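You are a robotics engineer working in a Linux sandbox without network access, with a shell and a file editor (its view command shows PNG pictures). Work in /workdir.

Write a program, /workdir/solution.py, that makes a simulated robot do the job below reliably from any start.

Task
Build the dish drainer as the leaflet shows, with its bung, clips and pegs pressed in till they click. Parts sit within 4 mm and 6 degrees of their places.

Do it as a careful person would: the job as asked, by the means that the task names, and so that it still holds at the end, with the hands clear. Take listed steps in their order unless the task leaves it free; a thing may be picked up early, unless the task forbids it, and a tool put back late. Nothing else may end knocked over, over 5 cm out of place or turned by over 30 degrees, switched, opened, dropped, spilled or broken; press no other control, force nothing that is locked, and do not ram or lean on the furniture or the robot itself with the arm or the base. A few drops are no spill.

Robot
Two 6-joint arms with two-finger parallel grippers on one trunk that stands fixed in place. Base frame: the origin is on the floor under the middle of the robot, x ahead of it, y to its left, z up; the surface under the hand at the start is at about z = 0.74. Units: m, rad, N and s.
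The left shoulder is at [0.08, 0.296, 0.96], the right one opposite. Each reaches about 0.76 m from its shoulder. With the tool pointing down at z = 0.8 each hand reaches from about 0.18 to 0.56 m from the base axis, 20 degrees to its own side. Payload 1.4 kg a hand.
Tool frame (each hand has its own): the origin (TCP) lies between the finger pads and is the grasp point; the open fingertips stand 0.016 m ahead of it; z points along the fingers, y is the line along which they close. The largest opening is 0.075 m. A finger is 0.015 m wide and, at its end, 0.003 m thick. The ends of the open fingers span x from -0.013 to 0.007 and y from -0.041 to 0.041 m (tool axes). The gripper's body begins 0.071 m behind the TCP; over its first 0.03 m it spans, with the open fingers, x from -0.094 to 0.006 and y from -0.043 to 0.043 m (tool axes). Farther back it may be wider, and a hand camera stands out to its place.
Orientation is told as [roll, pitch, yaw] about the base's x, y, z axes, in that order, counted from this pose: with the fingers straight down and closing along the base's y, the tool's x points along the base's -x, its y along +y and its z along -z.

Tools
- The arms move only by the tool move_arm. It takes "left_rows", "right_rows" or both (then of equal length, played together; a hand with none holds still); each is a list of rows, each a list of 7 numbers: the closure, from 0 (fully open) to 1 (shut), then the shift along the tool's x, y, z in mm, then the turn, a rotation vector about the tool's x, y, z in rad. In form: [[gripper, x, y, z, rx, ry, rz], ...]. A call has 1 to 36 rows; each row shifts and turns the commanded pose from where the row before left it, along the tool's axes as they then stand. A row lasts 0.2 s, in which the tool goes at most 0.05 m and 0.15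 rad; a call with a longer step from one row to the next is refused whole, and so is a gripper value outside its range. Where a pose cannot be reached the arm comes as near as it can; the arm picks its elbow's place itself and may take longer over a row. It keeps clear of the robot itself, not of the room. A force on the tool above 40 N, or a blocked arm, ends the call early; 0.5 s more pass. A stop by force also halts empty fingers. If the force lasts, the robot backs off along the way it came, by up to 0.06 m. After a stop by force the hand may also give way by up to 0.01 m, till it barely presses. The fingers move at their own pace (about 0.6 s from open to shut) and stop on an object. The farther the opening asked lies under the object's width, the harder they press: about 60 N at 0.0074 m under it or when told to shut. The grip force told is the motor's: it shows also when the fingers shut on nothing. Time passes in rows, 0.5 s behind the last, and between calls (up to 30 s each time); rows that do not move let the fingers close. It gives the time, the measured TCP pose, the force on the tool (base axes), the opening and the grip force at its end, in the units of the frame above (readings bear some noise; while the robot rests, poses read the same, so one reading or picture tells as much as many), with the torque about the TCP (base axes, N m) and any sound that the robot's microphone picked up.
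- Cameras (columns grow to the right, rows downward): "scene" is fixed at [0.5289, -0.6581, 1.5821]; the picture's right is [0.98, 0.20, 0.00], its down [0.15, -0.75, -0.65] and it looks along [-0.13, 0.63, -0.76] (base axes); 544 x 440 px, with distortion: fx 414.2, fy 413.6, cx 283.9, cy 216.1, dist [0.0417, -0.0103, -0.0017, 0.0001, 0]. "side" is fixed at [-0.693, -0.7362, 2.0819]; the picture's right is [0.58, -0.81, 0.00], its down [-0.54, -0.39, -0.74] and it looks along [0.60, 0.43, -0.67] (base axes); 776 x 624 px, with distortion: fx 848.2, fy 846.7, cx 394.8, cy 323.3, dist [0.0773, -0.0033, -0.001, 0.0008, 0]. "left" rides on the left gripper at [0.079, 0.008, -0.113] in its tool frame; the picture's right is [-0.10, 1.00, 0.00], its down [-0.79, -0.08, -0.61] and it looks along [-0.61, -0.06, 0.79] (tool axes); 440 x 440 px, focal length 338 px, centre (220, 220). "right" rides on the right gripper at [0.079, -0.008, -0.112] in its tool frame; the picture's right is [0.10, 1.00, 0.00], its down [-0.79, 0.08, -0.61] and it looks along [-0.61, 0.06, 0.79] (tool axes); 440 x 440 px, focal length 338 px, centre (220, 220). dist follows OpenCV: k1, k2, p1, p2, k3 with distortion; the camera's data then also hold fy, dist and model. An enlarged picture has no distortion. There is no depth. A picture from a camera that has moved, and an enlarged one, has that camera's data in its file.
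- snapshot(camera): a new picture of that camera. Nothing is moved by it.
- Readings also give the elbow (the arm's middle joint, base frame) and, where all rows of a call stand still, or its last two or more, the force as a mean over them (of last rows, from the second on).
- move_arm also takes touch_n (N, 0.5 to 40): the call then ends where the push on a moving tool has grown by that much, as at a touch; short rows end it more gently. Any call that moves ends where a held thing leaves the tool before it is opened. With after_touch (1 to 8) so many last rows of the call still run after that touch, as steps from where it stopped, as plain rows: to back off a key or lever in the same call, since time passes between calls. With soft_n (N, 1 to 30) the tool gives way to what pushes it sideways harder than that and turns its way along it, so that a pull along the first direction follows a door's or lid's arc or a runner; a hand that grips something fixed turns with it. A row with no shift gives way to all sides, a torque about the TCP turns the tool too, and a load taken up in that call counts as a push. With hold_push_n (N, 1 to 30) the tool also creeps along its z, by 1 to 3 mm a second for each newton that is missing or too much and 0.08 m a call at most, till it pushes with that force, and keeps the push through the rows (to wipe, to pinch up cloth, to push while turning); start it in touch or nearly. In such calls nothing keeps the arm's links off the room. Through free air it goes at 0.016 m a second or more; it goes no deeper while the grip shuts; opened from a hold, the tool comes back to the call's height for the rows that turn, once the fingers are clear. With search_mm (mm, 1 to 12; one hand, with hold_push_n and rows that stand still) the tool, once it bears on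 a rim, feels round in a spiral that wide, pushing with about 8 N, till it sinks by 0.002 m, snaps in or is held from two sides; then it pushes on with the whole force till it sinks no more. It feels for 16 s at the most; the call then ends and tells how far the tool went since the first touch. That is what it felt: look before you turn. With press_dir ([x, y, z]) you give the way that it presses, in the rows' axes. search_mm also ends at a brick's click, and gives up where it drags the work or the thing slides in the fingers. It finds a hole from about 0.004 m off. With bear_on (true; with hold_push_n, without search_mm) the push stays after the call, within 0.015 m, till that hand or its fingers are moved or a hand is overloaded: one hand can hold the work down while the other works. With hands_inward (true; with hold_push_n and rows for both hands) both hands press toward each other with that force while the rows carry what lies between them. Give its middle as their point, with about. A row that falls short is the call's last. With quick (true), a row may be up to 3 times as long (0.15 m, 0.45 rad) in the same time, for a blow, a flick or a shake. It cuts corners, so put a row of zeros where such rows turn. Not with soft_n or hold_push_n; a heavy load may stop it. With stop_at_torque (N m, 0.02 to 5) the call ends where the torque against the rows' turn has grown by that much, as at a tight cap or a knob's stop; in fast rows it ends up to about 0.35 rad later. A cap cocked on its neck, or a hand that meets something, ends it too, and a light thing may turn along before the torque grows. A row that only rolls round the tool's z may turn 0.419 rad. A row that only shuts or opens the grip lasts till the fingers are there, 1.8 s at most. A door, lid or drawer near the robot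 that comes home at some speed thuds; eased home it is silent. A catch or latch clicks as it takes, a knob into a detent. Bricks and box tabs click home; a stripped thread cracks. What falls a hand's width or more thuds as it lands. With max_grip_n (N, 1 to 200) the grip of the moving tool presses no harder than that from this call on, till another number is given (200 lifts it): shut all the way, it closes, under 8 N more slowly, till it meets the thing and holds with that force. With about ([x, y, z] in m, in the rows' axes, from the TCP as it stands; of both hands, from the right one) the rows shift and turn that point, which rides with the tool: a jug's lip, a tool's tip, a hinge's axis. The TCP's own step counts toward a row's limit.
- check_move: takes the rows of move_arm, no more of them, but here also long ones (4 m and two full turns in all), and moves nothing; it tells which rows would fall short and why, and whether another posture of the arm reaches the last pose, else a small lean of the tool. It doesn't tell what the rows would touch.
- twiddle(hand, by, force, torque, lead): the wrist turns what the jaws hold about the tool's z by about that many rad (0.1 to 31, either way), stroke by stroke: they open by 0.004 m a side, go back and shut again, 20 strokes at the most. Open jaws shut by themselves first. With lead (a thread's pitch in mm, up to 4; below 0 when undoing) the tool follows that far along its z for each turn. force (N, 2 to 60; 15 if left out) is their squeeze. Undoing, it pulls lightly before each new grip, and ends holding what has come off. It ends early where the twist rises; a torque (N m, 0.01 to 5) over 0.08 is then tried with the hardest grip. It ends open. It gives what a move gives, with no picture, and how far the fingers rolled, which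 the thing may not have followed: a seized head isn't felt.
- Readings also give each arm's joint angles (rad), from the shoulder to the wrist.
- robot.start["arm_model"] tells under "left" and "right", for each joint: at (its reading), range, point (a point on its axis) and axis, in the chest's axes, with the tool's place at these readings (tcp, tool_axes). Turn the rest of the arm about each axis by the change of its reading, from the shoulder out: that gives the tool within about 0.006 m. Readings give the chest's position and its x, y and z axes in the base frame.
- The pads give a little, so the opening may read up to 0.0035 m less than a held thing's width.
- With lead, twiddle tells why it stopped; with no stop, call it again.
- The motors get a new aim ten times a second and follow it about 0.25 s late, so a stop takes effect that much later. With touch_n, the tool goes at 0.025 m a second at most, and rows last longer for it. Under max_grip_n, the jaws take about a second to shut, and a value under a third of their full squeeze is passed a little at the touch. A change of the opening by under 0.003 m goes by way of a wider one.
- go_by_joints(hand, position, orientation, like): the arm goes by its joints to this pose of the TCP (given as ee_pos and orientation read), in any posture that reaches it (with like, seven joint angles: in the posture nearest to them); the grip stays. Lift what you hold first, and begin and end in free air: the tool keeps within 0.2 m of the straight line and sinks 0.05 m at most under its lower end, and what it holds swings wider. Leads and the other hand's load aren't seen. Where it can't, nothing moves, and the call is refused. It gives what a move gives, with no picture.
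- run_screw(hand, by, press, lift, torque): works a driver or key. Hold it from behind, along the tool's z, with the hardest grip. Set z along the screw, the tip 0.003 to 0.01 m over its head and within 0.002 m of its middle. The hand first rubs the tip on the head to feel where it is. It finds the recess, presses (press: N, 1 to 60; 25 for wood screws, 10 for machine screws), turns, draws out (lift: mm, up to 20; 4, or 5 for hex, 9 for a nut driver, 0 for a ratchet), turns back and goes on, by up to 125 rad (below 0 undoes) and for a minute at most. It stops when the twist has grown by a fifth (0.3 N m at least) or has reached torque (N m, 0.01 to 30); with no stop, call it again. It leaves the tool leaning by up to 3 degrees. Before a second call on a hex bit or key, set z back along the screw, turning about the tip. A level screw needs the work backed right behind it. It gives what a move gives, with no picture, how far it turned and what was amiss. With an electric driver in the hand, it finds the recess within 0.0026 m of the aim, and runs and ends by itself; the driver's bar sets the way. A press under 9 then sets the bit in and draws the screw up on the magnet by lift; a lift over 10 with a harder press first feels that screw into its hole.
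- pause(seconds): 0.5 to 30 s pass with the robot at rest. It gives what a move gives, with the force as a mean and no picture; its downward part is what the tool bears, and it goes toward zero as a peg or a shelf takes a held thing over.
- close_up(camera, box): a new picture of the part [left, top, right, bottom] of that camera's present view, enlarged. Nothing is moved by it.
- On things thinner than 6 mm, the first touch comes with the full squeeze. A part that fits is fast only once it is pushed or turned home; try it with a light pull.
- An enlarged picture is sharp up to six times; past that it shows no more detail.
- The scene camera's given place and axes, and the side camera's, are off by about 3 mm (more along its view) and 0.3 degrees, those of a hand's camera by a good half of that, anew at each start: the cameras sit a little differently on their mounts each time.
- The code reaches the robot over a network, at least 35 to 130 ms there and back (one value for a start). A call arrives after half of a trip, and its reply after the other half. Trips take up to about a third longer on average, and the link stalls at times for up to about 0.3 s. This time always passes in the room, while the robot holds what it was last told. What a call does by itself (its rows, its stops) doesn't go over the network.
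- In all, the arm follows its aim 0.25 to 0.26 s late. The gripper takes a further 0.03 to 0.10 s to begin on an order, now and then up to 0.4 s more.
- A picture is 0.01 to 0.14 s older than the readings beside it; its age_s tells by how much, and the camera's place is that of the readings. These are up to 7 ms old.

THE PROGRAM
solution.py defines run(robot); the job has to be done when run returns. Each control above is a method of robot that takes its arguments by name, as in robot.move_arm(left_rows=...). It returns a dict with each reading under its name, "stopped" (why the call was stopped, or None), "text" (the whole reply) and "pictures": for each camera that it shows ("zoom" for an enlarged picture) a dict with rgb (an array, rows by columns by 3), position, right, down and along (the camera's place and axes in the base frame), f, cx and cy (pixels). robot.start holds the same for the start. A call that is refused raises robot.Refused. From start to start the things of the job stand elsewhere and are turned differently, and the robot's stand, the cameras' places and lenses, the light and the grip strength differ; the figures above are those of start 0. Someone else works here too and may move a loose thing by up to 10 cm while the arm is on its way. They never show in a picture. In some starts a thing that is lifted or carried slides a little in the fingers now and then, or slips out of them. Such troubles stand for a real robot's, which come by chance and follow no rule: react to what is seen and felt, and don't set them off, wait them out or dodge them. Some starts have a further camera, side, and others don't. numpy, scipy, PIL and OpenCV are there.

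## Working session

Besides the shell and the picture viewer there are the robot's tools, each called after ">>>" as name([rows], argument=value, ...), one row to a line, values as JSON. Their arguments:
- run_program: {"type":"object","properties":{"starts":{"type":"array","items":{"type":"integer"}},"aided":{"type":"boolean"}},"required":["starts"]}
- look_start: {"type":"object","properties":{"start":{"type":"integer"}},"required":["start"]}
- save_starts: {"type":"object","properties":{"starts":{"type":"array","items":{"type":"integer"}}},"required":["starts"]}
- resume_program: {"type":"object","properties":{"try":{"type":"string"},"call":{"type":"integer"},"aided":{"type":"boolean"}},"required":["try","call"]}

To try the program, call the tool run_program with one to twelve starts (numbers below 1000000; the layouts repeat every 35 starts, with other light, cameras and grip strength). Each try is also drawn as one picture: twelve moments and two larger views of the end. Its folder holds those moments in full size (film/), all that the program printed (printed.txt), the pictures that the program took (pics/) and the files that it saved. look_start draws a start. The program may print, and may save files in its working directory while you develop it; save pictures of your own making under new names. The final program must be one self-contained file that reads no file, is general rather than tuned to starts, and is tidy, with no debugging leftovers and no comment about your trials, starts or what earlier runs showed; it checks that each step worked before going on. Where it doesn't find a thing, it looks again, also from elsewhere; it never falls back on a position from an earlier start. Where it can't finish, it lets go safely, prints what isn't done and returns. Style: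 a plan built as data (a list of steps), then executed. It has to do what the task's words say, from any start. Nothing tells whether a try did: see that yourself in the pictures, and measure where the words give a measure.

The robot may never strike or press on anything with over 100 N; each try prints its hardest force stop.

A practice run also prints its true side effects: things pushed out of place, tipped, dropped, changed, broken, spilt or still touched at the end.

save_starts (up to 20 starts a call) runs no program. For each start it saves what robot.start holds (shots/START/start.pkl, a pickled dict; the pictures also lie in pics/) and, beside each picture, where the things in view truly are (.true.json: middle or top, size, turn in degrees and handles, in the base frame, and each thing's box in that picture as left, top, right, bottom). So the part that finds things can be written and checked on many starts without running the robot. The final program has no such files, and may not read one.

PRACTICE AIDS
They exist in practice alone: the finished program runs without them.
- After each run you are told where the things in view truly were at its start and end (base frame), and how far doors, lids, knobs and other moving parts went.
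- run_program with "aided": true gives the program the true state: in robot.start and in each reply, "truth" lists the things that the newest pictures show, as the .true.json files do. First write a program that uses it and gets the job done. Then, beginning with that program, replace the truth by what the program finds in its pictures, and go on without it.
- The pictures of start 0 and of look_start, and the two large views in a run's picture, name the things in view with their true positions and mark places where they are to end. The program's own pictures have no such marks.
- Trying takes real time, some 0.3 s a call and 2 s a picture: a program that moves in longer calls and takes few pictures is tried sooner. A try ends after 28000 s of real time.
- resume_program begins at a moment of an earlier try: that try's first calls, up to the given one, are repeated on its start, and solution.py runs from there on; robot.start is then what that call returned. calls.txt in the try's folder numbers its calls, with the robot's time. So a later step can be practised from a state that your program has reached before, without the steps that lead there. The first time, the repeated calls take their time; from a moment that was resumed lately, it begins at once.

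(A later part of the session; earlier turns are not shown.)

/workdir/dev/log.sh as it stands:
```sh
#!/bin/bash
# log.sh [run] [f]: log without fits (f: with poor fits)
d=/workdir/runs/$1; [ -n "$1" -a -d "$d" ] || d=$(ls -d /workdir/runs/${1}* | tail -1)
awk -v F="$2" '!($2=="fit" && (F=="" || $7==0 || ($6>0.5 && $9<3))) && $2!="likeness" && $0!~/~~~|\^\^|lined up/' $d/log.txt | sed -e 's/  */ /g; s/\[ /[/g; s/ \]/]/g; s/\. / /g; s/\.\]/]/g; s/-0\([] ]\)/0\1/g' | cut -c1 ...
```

```bash
cd /workdir && cat src/k_rmoves.py src/f_arm.py
```

```text
# ---------------------------------------------------------------- choosing the next move for a step

@dataclass
class Move:
    cost: float
    thing: Thing
    take: Hold
    put: Hold
    goal: Step
    meeting: tuple = ()  # where the part changes hands on the way: its pose, the giver's hold and the taker's


def free_patches(cell, thing):
    """Steps that would stand a part on the table, those best within reach of both hands first."""
    kind, table = thing.kind, cell.table.place
    period = 180 if kind.axis is Y else 360 / len(kind.twins)
    spots = [level(x, y, 0, yaw) @ kind.rests[0] for x in np.arange(max(cell.extent[0, 0] + 0.05, 0.23), 0.6, 0.03)
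             for y in np.arange(-0.5, 0.55, 0.035) for yaw in np.arange(0, period, 30) * DEG]
    places = table @ np.array(spots)
    gaps = Space(cell, cell.arms[0], [thing, *cell.arms]).gaps(kind.shape, places, 0.05, tips=1.0)
    corners = apply(places, kind.shape.frame)[..., :2]
    on_table = ((corners > cell.extent[0] + 0.03) & (corners < cell.extent[1] - 0.03)).all((1, 2))
    far = np.max([np.linalg.norm(places[:, :3, 3] - arm.kinematics.base, axis=1) for arm in cell.arms], 0)
    order = [i for i in np.argsort(np.maximum(far, 0.47) - 4 * gaps) if gaps[i] > 0.015 and on_table[i]]
    return [Step(kind.name, spots[i], stand=cell.table) for i in order[:10] + order[10::len(order) // 60 + 1]]


def free_places(cell, thing):
    """Steps that would put a part back in the holder or the cradle, or the divider between two rods like a plate."""
    others = [other for other in cell.things if other.kind is thing.kind and other is not thing]
    racked = [("divider", cell.tray, at_mm(np.mean(LOW_NOTCHES[2:]), y, FLOOR)) for y in (0, -35, 35)]
    depths = {cell.holder: 15 * MM, cell.tray: 44 * MM}
    return [Step(name, local, stand=fixture, sunk=depths.get(fixture)) for name, fixture, local in stocked(cell) + racked * all(t.fitted for t in cell.stock["rod"])
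            if name == thing.kind.name and fixture.known
            and all(thing.shape.distance(apply(inverse(fixture.place @ local) @ other.place, other.shape.skin), 0.02).min() > 0.012
                    for other in others)]


class Planner:
    """Finds the easiest way to get one of a step's parts to its seat: at once, by way of a stop, or from hand to hand."""

    EASY = 4.5
    RACKED = 6.0  # what it costs to stand a part between the rods, where it leans as it likes

    def __init__(self, cell, step, later, only=None, least=2 * MM):
        self.cell, self.step, self.later, self.kind = cell, step, later, KINDS[step.part]
        self.spaces = {arm: Space(cell, arm, [cell.other(arm)], least=least) for arm in cell.arms}
        self.seat = {arm: Access(self.spaces[arm], self.kind, step.place(cell), seat=not step.on_table) for arm in cell.arms}
        loose = [thing for thing in cell.stock[step.part] if thing.known and not thing.fitted]
        astray = [thing for thing in loose if cell.over_tray(thing.place)]
        self.sources = [(thing, arm, Access(self.spaces[arm], self.kind, thing.place))
                        for thing in ([only] if only else astray or loose) for arm in cell.arms]
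        self.sources.sort(key=lambda source: source[2].bounds.min())
        self.best, self.stops = None, {}

    @property
    def bound(self):
        return self.best.cost if self.best else 60.0

    def move(self):
        for thing, arm, here in self.sources:
            found = cheapest(here, self.seat[arm], under=self.bound)
            if found:
                self.best = Move(found[0], thing, *found[1:], self.step)
        last_leg = min((found[0] for found in map(cheapest, self.seat.values()) if found), default=np.inf)
        for way, effort in ((self.set_down, 2.5), (self.hand_over, 4.0), (self.fish_out, 4.0), (self.right_up, 4.0)):
            for thing, arm, here in self.sources:
                if self.bound > max(self.EASY, effort + last_leg + 2):
                    way(thing, arm, here, effort)
        return self.best

    def clearing(self):
        """A move that sets aside another part which is in the way."""
        cell = self.cell
        for wanted in dict.fromkeys(source[0] for source in self.sources):
            near = [t for t in cell.things if t.kind.grips and not t.fitted and t is not wanted and distance(t.place, wanted.place) < 0.25]
            for thing in sorted(near, key=lambda t: np.linalg.norm(t.corners - wanted.middle, axis=1).min()):
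                thing.known = False
                helps = Planner(cell, self.step, self.later, wanted).move()
                thing.known = True
                if helps:
                    planner = Planner(cell, Step(thing.kind.name, inverse(cell.table.place) @ thing.place, stand=cell.table), [], thing)
                    planner.stops[thing] = [stop for stop in planner.stops_for(thing) if distance(stop.place(cell), wanted.place) > 0.27]
                    for source in planner.sources:
                        planner.set_down(*source, 0)
                    if planner.best:
                        return planner.best
        return None

    def stops_for(self, thing):
        if thing not in self.stops:
            spare_seats = [replace(step) for step in self.later if step.part == self.step.part == "side"]
            self.stops[thing] = spare_seats or free_places(self.cell, thing) + (free_patches(self.cell, thing) if self.kind.stands else [])
        return self.stops[thing]

    def fish_out(self, thing, arm, _, effort):
        if self.kind.rough:
            self.set_down(thing, arm, Access(self.spaces[arm], self.kind, thing.place, self.kind.rough), effort)

    def fallen(self, thing, arm):
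        """The best ways for an arm to take a part that has fallen over."""
        return thing.place[2, 2] < 0.7 and self.kind.prone and Access(self.spaces[arm], self.kind, thing.place, self.kind.prone).best(16)

    def right_up(self, thing, arm, _, effort):
        """Pass a fallen part to the other hand, half way to upright."""
        here = self.fallen(thing, arm)
        if here:
            up = unit(Z + thing.place[2, :3] + 0.2 * X * (thing.place[2, 2] < -0.9))
            self.hand_over(thing, arm, here, effort, rot(unit(np.cross(up, Z)) * np.arccos(up[2])))

    def nearer(self):
        """A move that only takes up a fallen part, to lay it where both hands can get at it."""
        found = [(cheapest(here), thing) for thing, arm, _ in self.sources if (here := self.fallen(thing, arm))]
        return min((Move(cost, thing, hold, None, None) for (cost, hold), thing in found), key=lambda move: move.cost, default=None)

    def set_down(self, thing, arm, here, effort):
        here = here.best(12)
        start = here and cheapest(here)
        if not start or effort + start[0] + 2 > self.bound:
            return
        for count, stop in enumerate(self.stops_for(thing)):
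            if count > 14 and self.bound < effort + start[0] + 8:
                break
            place, toll = stop.place(self.cell), effort + self.RACKED * (stop.stand is self.cell.tray)
            first = cheapest(here, Access(self.spaces[arm], self.kind, place, here.grips), under=self.bound - toll - 1.5)
            for taker in self.cell.arms if first else ():
                second = cheapest(Access(self.spaces[taker], self.kind, place), self.seat[taker], under=self.bound - toll - first[0])
                if second:
                    self.best = Move(toll + first[0] + second[0], thing, *first[1:], stop)

    def hand_over(self, thing, arm, here, effort, turn=np.eye(3)):
        other, kind = self.cell.other(arm), self.kind
        there = self.seat[other]
        ends = [cheapest(access) for access in (here, there)]
        if not all(ends) or effort + ends[0][0] + ends[1][0] + 1 > self.bound:
            return
        for access in (here, there):
            for g in np.flatnonzero(np.isfinite(access.bounds)):
                access.hold(g)
        taking, putting = ([grip.cost for grip in access.grips] + access.bounds for access in (here, there))
        stations = [level(x, y, 0.95, yaw) @ pose(turn=turn) for x in (0.3, 0.38) for y in (-0.06, 0.06) for yaw in np.arange(0, 360, 30) * DEG]
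        meetings = [[Access(access.space, kind, place, access.grips, aloft=True) for access in (here, there)] for place in stations]
        costs = np.array([(taking + give.bounds / 2)[:, None] + putting + take.bounds / 2 for give, take in meetings])
        tries = {}
        for index in np.argsort(costs, axis=None):
            m, g, h = np.unravel_index(index, costs.shape)
            if effort + costs[m, g, h] + 0.5 > self.bound:
                break
            (give, take), first, second = meetings[m], here.grips[g], there.grips[h]
            s, t = give.costs[g].argmin(), take.costs[h].argmin()
            if (g, s, h, t) not in tries:
                tries[g, s, h, t] = 5 * grippers_clear(kind.twins[s] @ first.place, kind.twins[t] @ second.place, first.width, second.width)
            if not tries[g, s, h, t]:
                continue
            tries[g, s, h, t] -= 1
            bodies = [a.body(a.hand.joints_for(tool)[0], grip.width) for a, tool, grip in ((arm, give.tools[g, s], first), (other, take.tools[h, t], second))]
            holds = [access.check(i, j, Space(self.cell, a, self.cell.arms, body))
                     for access, i, j, a, body in ((give, g, s, arm, bodies[1]), (take, h, t, other, bodies[0]))]
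            cost = all(holds) and effort + taking[g] + putting[h] + (holds[0].cost + holds[1].cost) / 2
            if cost and cost < self.bound:
                self.best = Move(cost, thing, here.hold(g), there.hold(h), self.step, (stations[m], *holds))


def grippers_clear(first, second, *widths):
    """Whether two grippers at these poses keep far enough from each other."""
    points = np.vstack([apply(place, shape.skin[::3]) for shape, place in Arm.gripper(second, widths[1])])
    return all(shape.distance(apply(inverse(place), points), 0.012).min() > 7 * MM + spare
               for (shape, place), spare in zip(Arm.gripper(first, widths[0] + 11 * MM), Space.SPARE))

# ---------------------------------------------------------------- cameras and arms

class Trouble(Exception):
    """A step has not gone as planned."""


class Link:
    """Calls the robot, and keeps track of what its microphone tells about the catches."""

    def __init__(self, robot):
        self.robot, self.start = robot, robot.start
        self.clicked, self.catches, self.popped_at = False, 0, None  # the last catch; how many hold; the hands when one gave

    def __call__(self, control, **arguments):
        try:
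            reply = getattr(self.robot, control)(**arguments)
        except self.robot.Refused as refusal:
            raise Trouble("%s was refused: %s" % (control, refusal)) from None
        for sound in re.findall("snap|click|pop", reply["text"].partition("heard:")[2]):
            self.clicked = sound != "pop"
            self.catches += 1 if self.clicked else -1
            self.popped_at = self.popped_at if self.clicked else np.array([reply[name + "_ee_pos"] for name in HANDS])
        return reply


class Camera(Frame):
    FINEST = 3.5 / MM  # pixels to the metre; the shapes are not known any finer

    def __init__(self, robot, name, belief, hand=None, tool=np.eye(4)):
        self.robot, self.name, self.lens = robot, name, View.of(robot.start["pictures"][name])
        doubt = spread(np.array([2, 2, 3]), 0.2) if hand else spread(np.array([3, 3, 5]), 0.3)
        super().__init__(belief, hand, inverse(tool) @ self.lens.place, doubt)

    def shoot(self, points):
        """A picture enlarged to hold these points, or None if they are out of sight."""
        lens, own = self.lens, apply(inverse(self.place), points)
        own = own[own[:, 2] > 0.02]
        if not len(own):
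            return None
        spots = lens.project(own)
        low, high = np.maximum(spots.min(0) - 6, 0), np.minimum(spots.max(0) + 6, lens.size)
        if (high - low).min() < 8:
            return None
        share = min(1, max(*((high - low) / lens.size), 1 / 6, lens.f / np.median(own[:, 2]) / self.FINEST))
        if share > 0.9:
            picture = self.robot("snapshot", camera=self.name)["pictures"][self.name]
        else:
            corner = np.clip((low + high - share * lens.size) / 2, 0, (1 - share) * lens.size)
            part = np.r_[corner, corner + share * lens.size].astype(int).tolist()
            picture = self.robot("close_up", camera=self.name, box=part)["pictures"]["zoom"]
        view = View.of(picture)
        view.place = self.place
        return view


class Arm:
    """Moves one arm. Postures are motor angles; the aim runs ahead of them by the joints' friction."""

    OPEN = 0.075
    TRAIL = np.array([0.25, 0.45, 0.3, 0.3, 0.17, 0.27]) * DEG
    RUN_UP = 1.0 * DEG
    GIVE = 1 / np.array([80, 80, 80, 10, 10, 10])  # rad per N m

    def __init__(self, robot, name, belief):
        self.robot, self.name, self.side = robot, name, 1 if name == "left" else -1
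        self.kinematics = kinematics = Kinematics(robot.start["arm_model"][name], pose(robot.start["chest position"]))
        self.reply, self.closure, self.held, self.grip = robot.start, 0.0, None, None
        self.aim, self.dropped = self.reading, False
        self.goal = kinematics.solve(self.aim)
        self.way, self.trail, self.bias = np.zeros(6), self.TRAIL.copy(), np.zeros(6)
        self.hand = Hand(belief, kinematics, self.goal)
        self.camera = Camera(robot, name, belief, self.hand, self.aim)
        shoulder, elbow, knuckle, wrist = kinematics.skeleton(kinematics.links(kinematics.zero)) / MM
        bump = elbow + 50 * unit(np.cross(knuckle - elbow, kinematics.axes[2]))
        motor = wrist + 75 * kinematics.axes[4] * np.sign(kinematics.axes[4] @ (wrist - shoulder))
        self.limbs = [(link, Shape([bar(*ends, "robot") for ends in bars], 15)) for link, bars in (
            (1, [(shoulder, elbow, 45)]), (2, [(elbow, knuckle, 42), (bump, knuckle, 45)]),
            (3, [(knuckle, wrist, 45), (wrist, motor, 38)]))]

    @property
    def reading(self):
        turn = Rotation.from_euler("xyz", self.reply[self.name + "_orientation"]).as_matrix()
        return pose(self.reply[self.name + "_ee_pos"], turn @ FINGERS_DOWN)

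    @property
    def gap(self):
        return self.reply[self.name + "_finger_gap"]

    @property
    def empty(self):
        """Whether the fingers have shut on less than the part that they are believed to hold."""
        return self.gap < min(self.grip.width - 4.5 * MM, 3 * MM) or self.dropped

    @property
    def force(self):
        return np.array(self.reply.get(self.name + "_mean force", self.reply[self.name + "_force"]))

    @staticmethod
    def gripper(tool, gap):
        return [(FINGERS[side], tool @ pose(Y * side * gap / 2)) for side in (-1, 1)] + [(PALM, tool), (HAND_CAMERA, tool)]

    def body(self, q, gap):
        """Shapes and true poses at one posture or several: fingers, palm, camera, upper arm, forearm, wrist."""
        links = [self.hand.stand @ link for link in self.kinematics.links(self.hand.true_joints(q))]
        return self.gripper(links[-1] @ self.kinematics.tool, gap) + [(shape, links[i]) for i, shape in self.limbs]

    def leeway(self, postures, gap, within):
        """How near the gripper comes to the robot's own body as the robot reckons it, from the motors' angles."""
        links = self.kinematics.links(postures)
        tools = links[-1] @ self.kinematics.tool
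        if tools[:, 0, 3].min() > 0.36:
            return np.full(len(postures), within)
        points = np.vstack([apply(place, shape.skin[::int(0.02 / shape.grain)]) for shape, place in self.gripper(np.eye(4), gap)])
        pairs = (BEAM, tools, 0), (POSTS, tools, 0), (self.limbs[0][1], inverse(links[1]) @ tools, 5 * MM)
        return np.min([shape.distance(apply(places, points).reshape(-1, 3), within + spare).reshape(len(tools), -1).min(1) - spare
                       for shape, places, spare in pairs], 0)

    def play(self, aims, kept, **options):
        """Send the arm through these aims. Gives False if it was stopped on the way."""
        for first in range(0, len(aims), 36):
            part = [self.aim, *aims[first:first + 36]]
            rows = [[self.closure, *(d[:3] / MM), *d[3:]] for d in map(difference, part, part[1:])]
            self.reply = self.robot("move_arm", **{self.name + "_rows": np.round(rows, 7).tolist()}, **options)
            self.hand.moved(self.kinematics.solve(self.reading), kept)
            self.aim = part[-1]
            self.dropped |= "left the" in str(self.reply["stopped"])
            if self.reply["stopped"] or "short" in self.reply["text"]:
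                self.anchor()
                return False
        return True

    def anchor(self):
        """After a stop the robot's aim is known only roughly: set it anew, where the hand is."""
        position, orientation, joints = (self.reply[self.name + key] for key in ("_ee_pos", "_orientation", "_joint angles"))
        self.aim = self.reading
        with suppress(Trouble):
            self.reply = self.robot("go_by_joints", hand=self.name, position=position, orientation=orientation, like=joints)
        self.hand.moved(self.kinematics.solve(self.reading), 0.8)
        self.goal, self.way = self.hand.q, np.zeros(6)

    def follow(self, postures, pace=0.035, kept=0.4, learn=0.2, **options):
        """Go through these postures, `pace` metres a row at most, gently at both ends."""
        corners = [self.goal, *postures]
        fine = np.vstack([np.linspace(a, b, int(abs(b - a).max() / (0.1 * DEG)) + 2) for a, b in zip(corners, corners[1:])])
        ways = [self.way]
        for step in np.diff(fine, axis=0):
            ways.append(np.clip(ways[-1] + step / (0.15 * DEG), -1, 1))
        aims = self.kinematics.forward(fine + np.array(ways) * self.trail + self.bias)
        aims[0] = self.aim
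        effort = np.r_[0, np.cumsum(np.maximum(distance(aims[1:], aims[:-1]), angle(aims[1:], aims[:-1]) * 0.3))]
        ends = np.cumsum([int(abs(b - a).max() / (0.1 * DEG)) + 2 for a, b in zip(corners, corners[1:])]) - 1
        bends = [effort[i] for i, a, b, c in zip(ends, corners, corners[1:], corners[2:]) if unit(b - a) @ unit(c - b) < 0.8]
        marks = []
        for begin, end in zip([0, *bends], [*bends, effort[-1]]):
            mark = begin
            while mark < end or not marks:
                mark = min(end, mark + min(pace, 6 * MM + mark - begin, 1.5 * MM + (end - mark) / 2))
                marks.append(mark)
        self.way, self.goal = ways[-1], fine[-1]
        arrived = self.play(aims[np.r_[np.searchsorted(effort, marks[:-1]), -1].astype(int)], kept, **options)
        if arrived and learn:
            short = np.clip(self.goal - self.hand.q, -DEG, DEG)
            self.trail = np.clip(self.trail + 0.12 * short * self.way, 0, DEG)
            self.bias += learn * short
        return arrived

    def straight(self, start, end):
        """The postures along a straight way between two true poses, as far as the arm reaches."""
        count = int(max(distance(start, end) / (6 * MM), angle(start, end) / (2 * DEG))) + 2
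        postures, room = self.hand.joints_for(np.array([blend(start, end, s) for s in np.linspace(0, 1, count)]))
        return postures[np.minimum.accumulate(room) > 0.015]

    def shift(self, step, **options):
        """Go straight on by a step in the base's axes, as far as the arm reaches."""
        start = self.hand.pose_at(self.goal)
        postures = self.straight(start, shifted(start, step))
        return len(postures) < 2 or self.follow(postures[1:] + self.goal - postures[0], **options)

    def glide(self, place, **options):
        postures = self.straight(self.hand.pose_at(self.goal), place)
        return len(postures) < 2 or self.follow(postures[1:], **options)

    def settle(self, place, along):
        """Come to a true pose with every joint already moving as it will for going on `along` a direction."""
        postures = self.straight(place, shifted(place, -along * 7 * MM))
        if not len(postures):
            raise Trouble("out of reach")
        way = np.where(postures[0] - postures[-1] < -0.02 * DEG, -1, 1)
        run_up = postures[0] - way * np.maximum(abs(postures[0] - postures[-1]), self.RUN_UP * np.array([0.6, 1, 1, 1, 0.6, 1]))
        return self.follow([run_up, postures[0]], kept=0.8, learn=0.35)

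    def push(self, force, place=None, rows=3):
        """Aim beyond the goal, or a new one, by as much as makes the soft joints press with a force (base axes)."""
        if place is not None:
            goal = self.hand.joints_for(place)[0]
            self.way, self.goal = np.clip(self.way + (goal - self.goal) / (0.15 * DEG), -1, 1), goal
        torque = self.kinematics.jacobian(self.goal)[:3].T @ (force @ self.hand.pose_at(self.goal)[:3, :3])
        ends = np.array([self.kinematics.solve(self.aim), self.goal + self.way * self.trail + self.bias + torque * self.GIVE])
        tools = self.kinematics.forward(ends)
        rows = max(rows, int(max(distance(*tools) / 0.02, angle(*tools) / 0.08)) + 1)
        return self.play(self.kinematics.forward(np.linspace(*ends, rows + 1)[1:]), 0.9)

    def set_gap(self, gap, **options):
        self.closure = float(np.clip(1 - gap / self.OPEN, 0, 1))
        self.play([self.aim] * 3, 0.98, **options)
```

```bash
cd /workdir && cat src/h_space.py dev/devrun.py dev/pegtest.py dev/noside.py dev/ed.py; grep -n "POT\b\|POT =" -A8 src/c_parts.py | head -60
```

```text
# ---------------------------------------------------------------- keeping clear

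class Space:
    """What one arm has to keep clear of."""

    SPARE = np.array([0, 0, 4, 4, 0, 5, 5]) * MM  # beyond the fingers' clearance, for each piece of Arm.body
    TRANSIT = 22 * MM
    SLIDE = 35 * MM  # how far a load may slide down in the fingers on the way

    def __init__(self, cell, arm, ignoring=(), also=(), least=2 * MM):
        self.arm, self.floor, self.least, self.random = arm, cell.table.place[2, 3], least, cell.random
        self.mishaps = [tool for unlucky, tool in cell.mishaps if unlucky is arm]
        other = cell.other(arm)
        scene = [(t.shape, t.place) for t in cell.things if t not in ignoring and t is not arm.held] + [*cell.room, *also]
        scene += other.body(other.hand.q, other.gap) if other not in ignoring else []
        points = np.vstack([apply(place, shape.skin) for shape, place in scene])
        self.points = np.asfortranarray(points[np.argsort(points[:, 1])])

    def gaps(self, shape, places, within, tips=0.0):
        """How near a shape comes to anything, at each of its poses."""
        corners = apply(places, shape.corners)
        lows, highs = corners.min(1), corners.max(1)
        out = np.minimum(within, (lows[:, 2] - self.floor + tips) * (1 + 2 * (tips > 0)))
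        low, high = lows.min(0) - within, highs.max(0) + within
        strip = self.points[slice(*np.searchsorted(self.points[:, 1], [low[1], high[1]]))]
        near = np.asfortranarray(strip[boxed(strip, low, high)])
        for i, place in enumerate(places if len(near) else ()):
            mine = near[boxed(near, lows[i] - within, highs[i] + within)]
            if len(mine):
                out[i] = min(out[i], shape.distance((mine - place[:3, 3]) @ place[:3, :3], within).min())
        return out

    def clearance(self, postures, gap, within, load=None, least=-1.0, tips=0.0):
        """The same for the whole arm and a load (shape, pose in the tool's axes); gives up once under `least`."""
        body = self.arm.body(postures, gap)
        pieces = [(shape, places, spare) for (shape, places), spare in zip(body, self.SPARE)]
        del pieces[4]
        if load:
            pieces.insert(0, (load[0], body[2][1] @ load[1], 0))
        out = np.full(len(postures), within)
        for shape, places, spare in pieces:
            out = np.minimum(out, self.gaps(shape, places, within + spare, tips * (shape in FINGERS.values())) - spare)
            if (out < least).any():
                return out
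        return np.minimum(out, self.arm.leeway(postures, gap, within))

    def upward(self, q, gap, load, height):
        """Postures from this one straight up, till the hand and its load are so high over the table."""
        tool = self.arm.hand.pose_at(q)
        lowest = min(tool[2, 3] - 0.016, *(apply(tool @ load[1], load[0].corners)[:, 2] if load else [9]))
        postures = self.arm.straight(tool, shifted(tool, Z * max(0, self.floor + height - lowest)))[::3]
        if len(postures) < 2:
            return [q]
        postures = postures + q - postures[0]
        clear = self.clearance(postures, gap, self.TRANSIT, load)
        return list(postures[np.minimum.accumulate(clear >= clear[0] - MM)])

    def route(self, goal, gap, load=None):
        """Postures that lead the arm from where it is to a goal: up, across and down."""
        tried = []
        for height in (0.115 + self.SLIDE * bool(load), 0.19, 0.25):
            up, down = self.upward(self.arm.goal, gap, load, height), self.upward(goal, gap, load, height)[::-1]
            margin, across = self.across(up[-1], down[0], gap, load, patience=80 * len(tried))
            tried.append((margin, up[1:] + across + down[1:]))
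            if margin > -2 * MM:
                break
        margin, way = max(tried, key=lambda t: t[0])
        if margin < -10 * MM:
            raise Trouble("no free way for the %s arm" % self.arm.name)
        return way

    def across(self, start, goal, gap, load, patience):
        """Postures from one to another, rising as far as needed, and by how much they keep their distance."""
        kinematics = self.arm.kinematics
        ends = np.array([start, goal])

        def loaded(postures, least=-1.0):
            return self.clearance(postures, gap, self.TRANSIT, load, least)

        def slid(postures, _=None):
            return self.gaps(load[0], shifted(self.arm.hand.pose_at(postures) @ load[1], -Z * self.SLIDE), self.TRANSIT)

        checks = [(check, check(ends), wanted, weight) for check, wanted, weight in
                  [(loaded, self.TRANSIT - MM, 1), (slid, 10 * MM, 0.4)][:1 + bool(load)]]

        def raised(q, share):
            return q + share * np.array([0, 0.1 - q[1], 1.7 - q[2], 1.25 - q[3], np.pi / 2 - q[4], 0])

        def worst(way):
            legs = []
            for a, b in zip(way, way[1:]):
                tools = kinematics.forward(np.array([a, b]))
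                count = (distance(*tools) + 0.12 * angle(*tools) + 0.1 * abs(b - a).max()) / (15 * MM)
                legs.append(np.linspace(a, b, int(count) + 2)[1:])
            postures = np.vstack(legs)
            tools = kinematics.forward(postures)
            away, margins = np.array([distance(tools, end) for end in kinematics.forward(ends)]), []
            for check, at_ends, wanted, weight in checks:
                need = np.minimum(wanted, (at_ends[:, None] - 2 * MM + 0.15 * away).min(0))
                margins.append(weight * (check(postures, need - 12 * MM) - need).min())
            return min(margins[0], max(margins[-1], -8 * MM))

        shares = sorted(itertools.product((0, 0.2, 0.45, 0.7, 1), repeat=2), key=lambda s: sum(s) + max(s))
        tried = []
        for a, b in shares:
            way = [start, raised(start, a), raised(goal, b), goal]
            tried.append((worst(way), way[1:]))
            if tried[-1][0] >= 0:
                break
        margin, way = max(tried, key=lambda t: t[0])
        for _ in range(patience):
            if margin > -MM:
                break
            stops = way[:2] + self.random.normal(0, 0.25, (2, 6)) * self.random.uniform(0, 1, (2, 1)) ** 2
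            changed = worst([start, *stops, goal]) if kinematics.room(stops).min() > 0.1 else -1
            if changed > margin:
                margin, way = changed, [*stops, goal]
        return margin, way
import lib
from lib import *
from models import draw
import traceback,io
from PIL import Image
G=lib.__dict__
STATE=dict(n=0,calls=0,truth={},fits=[],verb=True)
def tag(thing): return thing.kind.name.replace(' ','_')+str(STATE['cell'].stock[thing.kind.name].index(thing))
def say(*a): print('[%d]'%STATE['calls'],*a,file=STATE['log'],flush=True)
G['say']=say; G['tag']=tag; G['print']=say
def tw(d): return '%s %s'%((d[:3]*1e3).round(1),(d[3:]/DEG).round(1))
G['tw']=tw
class Spy:
    def __init__(s,robot): s._r=robot; s.start=robot.start; s.Refused=robot.Refused
    def __getattr__(s,name):
        f=getattr(s._r,name)
        def call(**k):
            r=f(**k); STATE['calls']+=1
            if STATE['calls']>STATE.get('cap',1500): raise RuntimeError('cap')
            if r.get('truth'): STATE['truth']=r['truth']
            if name=='move_arm':
                odd=[l for l in r['text'].split('\n') if l and not l.startswith(('left_','right_','chest','clock','stops so far')) and 'joints allow' not in l]
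                if odd: say('   >>',[o.replace('the force on the tool changed by as much as was asked; the commanded pose now lies on the row\'s line, as far along as the tool got','touch') for o in odd])
            return r
        return call
_fit=Cell.fit
def fit(self,camera,view,thing,*a,**k):
    rel,cov=self.belief.doubt(thing,camera); f=_fit(self,camera,view,thing,*a,**k); STATE['n']+=1; n=STATE['n']
    d=difference(rel,f.place)
    say('  fit',n,camera.name,tag(thing),'%.2f'%f.score,f.count,'sur %.1f'%f.surprise,'e%.2f'%f.ends,tw(d))
    oth=[(s.__dict__.setdefault('label',None),p) for s,p in self.backdrop(camera,thing)]
    if not hasattr(view,'id'):
        view.id='%s/v/%04d.jpg'%(os.getcwd(),n); view.id='v/%04d.png'%n; Image.fromarray(np.clip(view.image,0,255).astype('uint8')).save(view.id,compress_level=1); view.id=n
    STATE['fits'].append(dict(n=n,call=STATE['calls'],view=view.id,f=view.f,centre=view.centre,cam=camera.name,camplace=camera.place,kind=thing.kind.name,tag=tag(thing),rel=rel,cov=cov,place=f.place,score=f.score,others=oth,held=isinstance(thing.parent,Hand),fitted=thing.fitted))
    return f
Cell.fit=fit
_like=Cell.likeness
def like(self,*a):
    r=_like(self,*a); say('     likeness %.2f'%r); return r
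Cell.likeness=like
for _k,_v in list(G.items()):
    if isinstance(_v,Shape): _v.label=_k
for _s in (-1,1): FINGERS[_s].label=_s
class P(pickle.Pickler):
    def persistent_id(s,o):
        if isinstance(o,Spy): return ('robot',0)
        if isinstance(o,Kind): return ('kind',o.name)
        if isinstance(o,Shape) and getattr(o,'label',None) is not None: return ('shape',o.label)
class U(pickle.Unpickler):
    def persistent_load(s,i):
        return STATE.get('robot') if i[0]=='robot' else KINDS[i[1]] if i[0]=='kind' else FINGERS[i[1]] if i[1] in (-1,1) else G.get(i[1],POSTS)
def checkpoint(cell,note=''):
    P(open('ck%04d.pkl'%STATE['calls'],'wb')).dump((cell,STATE['n'])); say('CHECKPOINT',note)
G['checkpoint']=checkpoint
def restore(run,call):
    d='/workdir/runs/'+run if os.path.isdir('/workdir/runs/'+run) else sorted(glob.glob('/workdir/runs/%s*'%run))[-1]
    cell,STATE['n']=U(open(d+'/ck%04d.pkl'%call,'rb')).load(); STATE['calls']=call; STATE['cell']=cell
    for g in cell.stock.values():
        for t in g: t.shape=t.kind.shape; t.__dict__.setdefault('pinned',True)
    for a in cell.arms: a.__dict__.setdefault('adrift',False); a.__dict__.setdefault('dropped',False)
    if not hasattr(cell,'robot'):
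        cell.robot=Link(STATE['robot']) if STATE.get('robot') else None
        for o in cell.arms+cell.cameras+[a.camera for a in cell.arms]: o.robot=cell.robot
        for t in cell.stock['peg']:
            if t.parent is cell.holder: t.reset(cell.holder,at_mm(min(HOLDER_PEGS,key=lambda x:abs(x*MM-t.local[0,3])),-70,11),spread(.5,.5))
    if 'beam' not in cell.stock:
        cell.beam=Thing(cell.belief,KINDS['beam']); cell.beam.loosen(spread(.5,.03)); cell.beam.known=True; cell.stock['beam']=[cell.beam]; cell.mishaps=[]; cell.attempt=None; cell.room[0]=(POSTS,np.eye(4))
        if STATE.get('robot'): cell.look(cell.cameras[0],[cell.beam])
        elif 'start' in run:
            v=View.of(pickle.load(open('/workdir/shots/%s/start.pkl'%run.split('start')[1],'rb'))['pictures']['scene']); cam=cell.cameras[0]
            f=_fit(cell,cam,v,cell.beam,spread(np.array([7,3,.5]),.1)); cell.belief.learn(cell.beam,cam,f.place,f.information,f.gradient)
    for a,b in zip(getattr(cell,'plan',()),leaflet()): a.seat=b.seat; a.__dict__.setdefault('stand',None)
    cell.__dict__.setdefault('faults',[])
    for s in getattr(cell,'plan',()): s.__dict__.setdefault('sunk',None)
    if cell.robot is not None and not hasattr(cell.robot,'catches'): cell.robot.catches=sum(bool(s.clicks and s.thing) for s in getattr(cell,'plan',())); cell.robot.popped_at=None
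    return cell
def report(cell):
    for t in cell.things:
        say(tag(t),(t.middle*1e3).round(1),'yaw %.1f'%(heading(t.place)/DEG),'tilt %.1f'%(np.arccos(min(1,t.place[2,2]))/DEG))
    say('missing',[tag(t) for g in cell.stock.values() for t in g if not t.known])
def plan(cell):
    if not hasattr(cell,'plan'): cell.plan=leaflet()
    return cell.plan
def wrap(body=None,resume=None):
    if body is None: return lambda b: wrap(b,resume)
    def run(robot):
        os.makedirs('v',exist_ok=True); STATE['log']=open('log.txt','w'); t0=time.time()
        STATE['robot']=Spy(robot)
        cell=STATE['cell']=restore(*resume) if resume else Cell(STATE['robot'])
        try: body(cell)
        except Exception: traceback.print_exc(-2,file=STATE['log']); print(traceback.format_exc().split('\n')[-2])
        pickle.dump(STATE['fits'],open('fits.pkl','wb'))
        pickle.dump(dict(things=[(t.kind.name,t.place) for t in cell.things],room=[p for s,p in cell.room],
            hands=[(a.hand.errors,a.hand.foot.local) for a in cell.arms]),open('cell.pkl','wb'))
        checkpoint(cell,'end')
        say('real time %.0f cpu %.0f'%(time.time()-t0,time.process_time()))
    return run
def truths(*names,zmin=0):
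    T=STATE['truth']; T=T.get('things',[]) if isinstance(T,dict) else T
    return ' '.join('%s%s/%s'%(t['name'].split()[-1][0],np.round(np.array(t['centre'])*1e3).astype(int).tolist(),t['tilt']) for t in T if any(n in t['name'] for n in names) and t['centre'][2]>zmin).replace(', ',',')
def job(cell,fresh=True):
    PL=plan(cell)
    try:
        if fresh: survey(cell)
        build(cell,PL)
    except Trouble as e: say('GAVE UP',e); checkpoint(cell,'gave up')
    withdraw(cell)
    say('UNDONE',[s.part for s in PL if not s.thing],cell.faults)
import sys; sys.path.insert(0,'/workdir/dev')
from devrun import *
CK={25:77,57:67,52:101}
def run(robot):
    t=robot.start['clock']; best=None
    for s,c in CK.items():
        l=open('/workdir/runs/038_start%d/calls.txt'%s).read().split('\n'); tt=[float(x.split()[1]) for x in l if x.split()[:1]==[str(c)]][0]
        if best is None or abs(tt-t)<best[0]: best=(abs(tt-t),s,c)
    def body(cell):
        STATE['cap']=STATE['calls']+170
        PL=plan(cell); step=[s for s in PL if s.part=='peg'][1]; lost=[a.held for a in cell.arms if a.held][0]
        recover(cell,Lost(lost,'in the hand'),'peg')
        if lost.known:
            for t in cell.stock['peg']:
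                if t is not lost: t.fitted=True
            carry_out(cell,step,[]); say('DONE')
    wrap(body,('038_start%d'%best[1],best[2]))(robot)
import sys; sys.path.insert(0,'/workdir/dev')
from devrun import *
@wrap
def run(cell):
    del cell.cameras[1:]
    job(cell)
def rep(f,*pairs):
    f='/workdir/'+f; s=open(f).read()
    for a,b in zip(pairs[::2],pairs[1::2]):
        assert s.count(a)==1,(f,s.count(a),a)
        s=s.replace(a,b)
    open(f,'w').write(s)
def between(f,a,b,new):
    f='/workdir/'+f; s=open(f).read(); i=s.index(a); j=s.index(b,i+1) if b else len(s)
    open(f,'w').write(s[:i]+new+s[j:])
64:POT = Shape([box((-48, 48), (-23, 23), (0, 3), "plastic"), *walls((0, 0), (90.2, 40.2), 2.9, (3, 84.5), "plastic"),
65-             *(box((a * 2.2, a * 5.9), (b * 16.3, b * 20.1), (3, 80.7), "plastic") for a in (-1, 1) for b in (-1, 1))])
66-DIVIDER = Shape([box((-1.5, 1.5), (-19.5, 19.5), (0, 100), "black")])
67-
68-
69-# ---------------------------------------------------------------- the gripper, in tool axes
70-
71-def finger(side):
72-    """A finger, its pad lying in the plane y = 0."""
```

```bash
cd /workdir && cat dev/t_prone.py dev/t_now.py dev/lg.sh dev/sum.sh; ls runs/042_start65 runs/042_start60 runs/042_start38 | head -40; du -sh runs/* | sort -h | tail -15
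```

```text
"""t_prone.py part n: planner on fallen parts"""
from devrun import *
from multiprocessing import Pool
import re
part=sys.argv[1].replace('_',' ')
def one(seed):
    rng=np.random.default_rng(seed); run='035_start%d'%rng.choice([3,24,26,27,28,29,30,31,32]); STATE['log']=open('/dev/null','w')
    calls=[int(m) for m in re.findall(r'\[(\d+)\] ===== %s'%sys.argv[1],open('/workdir/runs/%s/log.txt'%run).read())]
    cks=sorted(int(f[-8:-4]) for f in glob.glob('/workdir/runs/%s/ck*.pkl'%run)); c=rng.choice(calls); cell=restore(run,max(k for k in cks if k<=c))
    PL=plan(cell); i=[s.thing is None for s in PL].index(True); step=PL[i]; kind=KINDS[step.part]
    if step.part!=part: return 'skip'
    loose=[t for t in cell.stock[part] if not t.fitted]; t=loose[0]
    for o in loose[1:]: o.fitted=True
    t.known=False
    for k in range(200):
        mid=(step.place(cell) if rng.random()<.6 else t.place)[:2,3]+rng.normal(0,.05,2); r=rng.integers(1,len(kind.rests))
        p=level(*mid,.74,rng.uniform(0,6.28))@kind.rests[r]
        for h in np.arange(0,.02,.001):
            q=shifted(p,Z*h)
            if min(o.shape.distance(apply(inverse(o.place)@q,t.shape.skin),.02).min() for o in cell.things)>0: break
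        else: continue
        if mid[0]>cell.extent[0,0]+.04: break
    t.reset(cell.table,inverse(cell.table.place)@q,spread(1,1)); t.known=True
    t0=time.time(); pl=Planner(cell,step,PL[i+1:]); m=pl.move() or Planner(cell,step,PL[i+1:],least=-MM).move() or pl.nearer()
    return '%s r%d h%.0f %s %s %.0fs'%(mid.round(2),r,h*1e3,'none' if not m else m.take.arm.name[0]+('-nearer' if not m.put else '-hand' if m.meeting else '-relay' if m.goal is not step else '-direct'),'%.1f'%m.cost if m else '',time.time()-t0)
print(part,'; '.join(Pool(2).map(one,range(int(sys.argv[2])),1)))
"""t_now.py RUN call [arm seat|src|rough n]: plan the next step at a checkpoint"""
from devrun import *
STATE['log']=sys.stdout
cell=restore(sys.argv[1],int(sys.argv[2])); PL=plan(cell); i=[s.thing is None for s in PL].index(True); step=PL[i]; kind=KINDS[step.part]
for t in cell.stock[step.part]:
    if not t.fitted: print(tag(t),t.known,(t.middle*1e3).round(),round(heading(t.place)/DEG))
def desc(m): return 'none' if not m else '%s %s cost %.1f %s w%.0f z %s %s'%(tag(m.thing),m.take.arm.name,m.cost,((m.take.grip.place@PAD)[:3,3]*1e3).round(),m.take.grip.width*1e3,m.take.tool(m.thing.place)[:3,2].round(2),'relay %s'%m.goal.place(cell)[:3,3] if m.goal is not step else 'handover' if m.meeting else '')
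if len(sys.argv)<4:
    t0=time.time(); p=Planner(cell,step,PL[i+1:]); print(desc(p.move() or p.clearing()),'%.1fs'%(time.time()-t0)); sys.exit()
arm=cell.arms[int(sys.argv[3])]; what=sys.argv[4]; sp=Space(cell,arm,[cell.other(arm)])
for t in [t for t in cell.stock[step.part] if not t.fitted and t.known][:1 if what=='seat' else 9]:
  A=Access(sp,kind,step.place(cell),seat=True) if what=='seat' else Access(sp,kind,t.place,kind.rough if what=='rough' else None)
  print(tag(t),'finite',np.isfinite(A.costs).sum())
  rows=[]
  for g,t in zip(*np.nonzero(np.isfinite(A.costs))):
    grip=A.grips[g]; tool=A.tools[g,t]; h=Hold(arm,grip,kind.twins[t],False); q,room=arm.hand.joints_for(np.array([h.tool(A.place,b) for b in (0,.012,.028,.045)])); body=arm.body(q,grip.width+.011)
    gaps=[round(sp.gaps(s,p,.02,(1.5+5.5*abs(tool[2,1]))*MM*(i<2)).min()*1e3) for i,(s,p) in enumerate(body) if i!=4]
    rows.append((-min(gaps),'%s w%.0f sk%.0f z %s x %s cost %.1f room %.2f %s %s'%(((grip.place@PAD)[:3,3]*1e3).round(),grip.width*1e3,grip.skew/DEG,tool[:3,2].round(2),tool[:3,0].round(1),A.costs[g,t],room.min(),gaps,bool(A.check(g,t)))))
  for r in sorted(rows)[:int(sys.argv[5])]: print(r[1])
#!/bin/bash
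# lg.sh RUN from to [f|a]
if [ "$4" = a ]; then sed -e 's/  */ /g; s/\[ /[/g; s/ \]/]/g; s/\. / /g; s/\.\]/]/g' /workdir/runs/$1/log.txt; else /workdir/dev/log.sh $1 $4; fi | awk -F'[][]' -v a=$2 -v b=$3 '$2>=a && $2<=b' | grep -v "CHECKPOINT" | sed -e 's/ F \[.*//'
#!/bin/bash
# sum.sh RUN: troubles and sounds per start
for d in $(ls -d /workdir/runs/${1}_* | sort -V); do echo "## ${d##*_} $(tail -1 $d/log.txt)"
grep -a "TROUBLE\|GAVE\|missing\|Error\|>>" $d/log.txt | grep -v "heard: snap'\]$\|missing \[\]" | sed -e 's/   >> //; s/TROUBLE/T:/' | awk '{k=$0; sub(/^[^ ]* /,"",k); if(seen[k]++<1) print}' | cut -c1-${2:-150}; done
runs/042_start38:
calls.txt
cell.pkl
ck0063.pkl
ck0076.pkl
ck0084.pkl
ck0092.pkl
ck0100.pkl
ck0107.pkl
ck0111.pkl
ck0161.pkl
ck0172.pkl
ck0184.pkl
ck0195.pkl
ck0208.pkl
ck0227.pkl
ck0240.pkl
ck0259.pkl
ck0272.pkl
ck0288.pkl
ck0304.pkl
ck0325.pkl
ck0343.pkl
ck0364.pkl
ck0378.pkl
ck0393.pkl
ck0407.pkl
ck0425.pkl
ck0441.pkl
ck0456.pkl
ck0471.pkl
ck0497.pkl
ck0510.pkl
ck0528.pkl
ck0541.pkl
ck0562.pkl
ck0575.pkl
ck0593.pkl
ck0607.pkl
ck0622.pkl
1.1G	runs/034_start2
1.1G	runs/042_start35
1.1G	runs/042_start49
1.1G	runs/042_start55
1.1G	runs/042_start60
1.1G	runs/042_start65
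1.2G	runs/031_start13
1.2G	runs/035_start30
1.2G	runs/042_start39
1.4G	runs/042_start38
1.4G	runs/042_start99
1.5G	runs/031_start20
1.5G	runs/042_start92
1.6G	runs/042_start75
1.8G	runs/034_start14
```

```bash
cd /workdir && grep -v "^\[[0-9]*\]   fit\|likeness" runs/042_start60/log.txt | awk -F'[][]' '$2>=345 && $2<=420' | cut -c1-200 | head -70
```

```text
[345] line up [ 0.6  0.1 21.5] [ 0.  -0.   0.1] F [ 0.7  0.4 -0.1]
[347] down [-0.8 -0.6 -0.6] [-0.1  0.1 -0. ] F [ 0.7 -0.1  5.3]
[350] home? True 1.0 0.0 [-0.3 -0.9  0. ] [ 0. -0.  0.] F [ 0.9 -0.6  2.9]
[354] left True 0.9 0.1 [-0.3 -0.8  0. ] [0.1 0.  0. ] F [-0.7  0.9 -2.2]
[354] CHECKPOINT done
[354] ===== long_clip0 left cost 2.1 [ 0.  0. 17.] lean 20 
[358] TROUBLE the long clip is not where it was
[358] CHECKPOINT trouble
[358] CHECKPOINT done
[364]      confirm long_clip0 True merit 1.28 [233. 253. 749.] up [-0.  0. -1.] h 0
[364] missing ['leaflet0']
[364] ===== long_clip0 left cost 6.8 [-42.   0.   7.] lean 14 handover
[370] at grip [ 0.8 -0.7 -0.5] [ 0.2  0.3 -0.1] short 0.0
[371] closed gap 13.8 59.8 [ 0.3 -5.2 -0.9] [ 1.   0.1 -0. ]
[374] in hand [-0.3 -0.4  1.4] [-2.6 -3.3  4.2] gap 13.8
[377] in hand [-0.4 -0.3  1.7] [-2.4 -3.9  3.5] gap 13.8
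[383] at grip [0.9 0.8 3.2] [-0.2 -0.3 -0.3] short 0.0
[385] at grip [-0.2 -0.5  1.1] [ 0.1 -0.5 -0.2] short 0.0
[386] closed gap 13.3 60.4 [-0.2 -0.2  1.3] [ 0.3 -0.4 -0. ]
[389] in hand [ 0.8  0.2 -2.3] [0.1 0.8 0.2] gap 13.3
[393] CHECKPOINT lined up
[396] line up [ 9.5  1.4 45.2] [-11.5  -3.7   0.5] F [-3.7 -1.9  9.5]
[399] line up [ 8.3  3.1 44.8] [-11.2  -3.1   0.1] F [-3.4 -3.3 11.3]
[402] line up [ 9.2  4.  43.8] [-10.8  -3.9  -0.1] F [-1.3  0.4 14.8]
[405] line up [10.3  2.6 14.8] [-11.8 -16.9   1.5] F [2.4 2.3 3.8]
[407] rest [12.8  2.9 21.3] [-12.8  -4.7   0.6] F [-0.3  1.3 11.7]
[408] drawn [12.7 -1.2 22.3] [-12.8  -4.3   0.2] F [0.9 3.3 9.2]
[409] righted [-3.1  6.4 21.2] [ 1.2 -0.   1. ] F [0.4 4.6 8.4]
[411] upright [-5.4 12.8 23.7] [ 0.8 -1.8 -0.7] F [-2.6 -0.7  7.6]
[411] [-5.4 11.4 23.7] [ 2.5 -1.8 -0.7]
[413] upright [-8.3 12.1 25.9] [-0.3  0.6 -0.5] F [-4.5 -1.3  9.9]
[413] [-8.3 10.4 25.9] [ 1.9  0.6 -0.5]
[415] upright [-9.1 11.5 26.3] [-0.5  0.8 -0.1] F [-5.3  0.2 12.3]
[415] [-9.1  9.8 26.3] [ 1.7  0.8 -0.1]
[417] down [-8.3 10.7 24.4] [-0.1  1.2 -0.1] F [-5.6  1.3 23.4]
[420] in hand [-6.   0.2 -3. ] [ 0.  44.1 -0.5] gap 13.5
```

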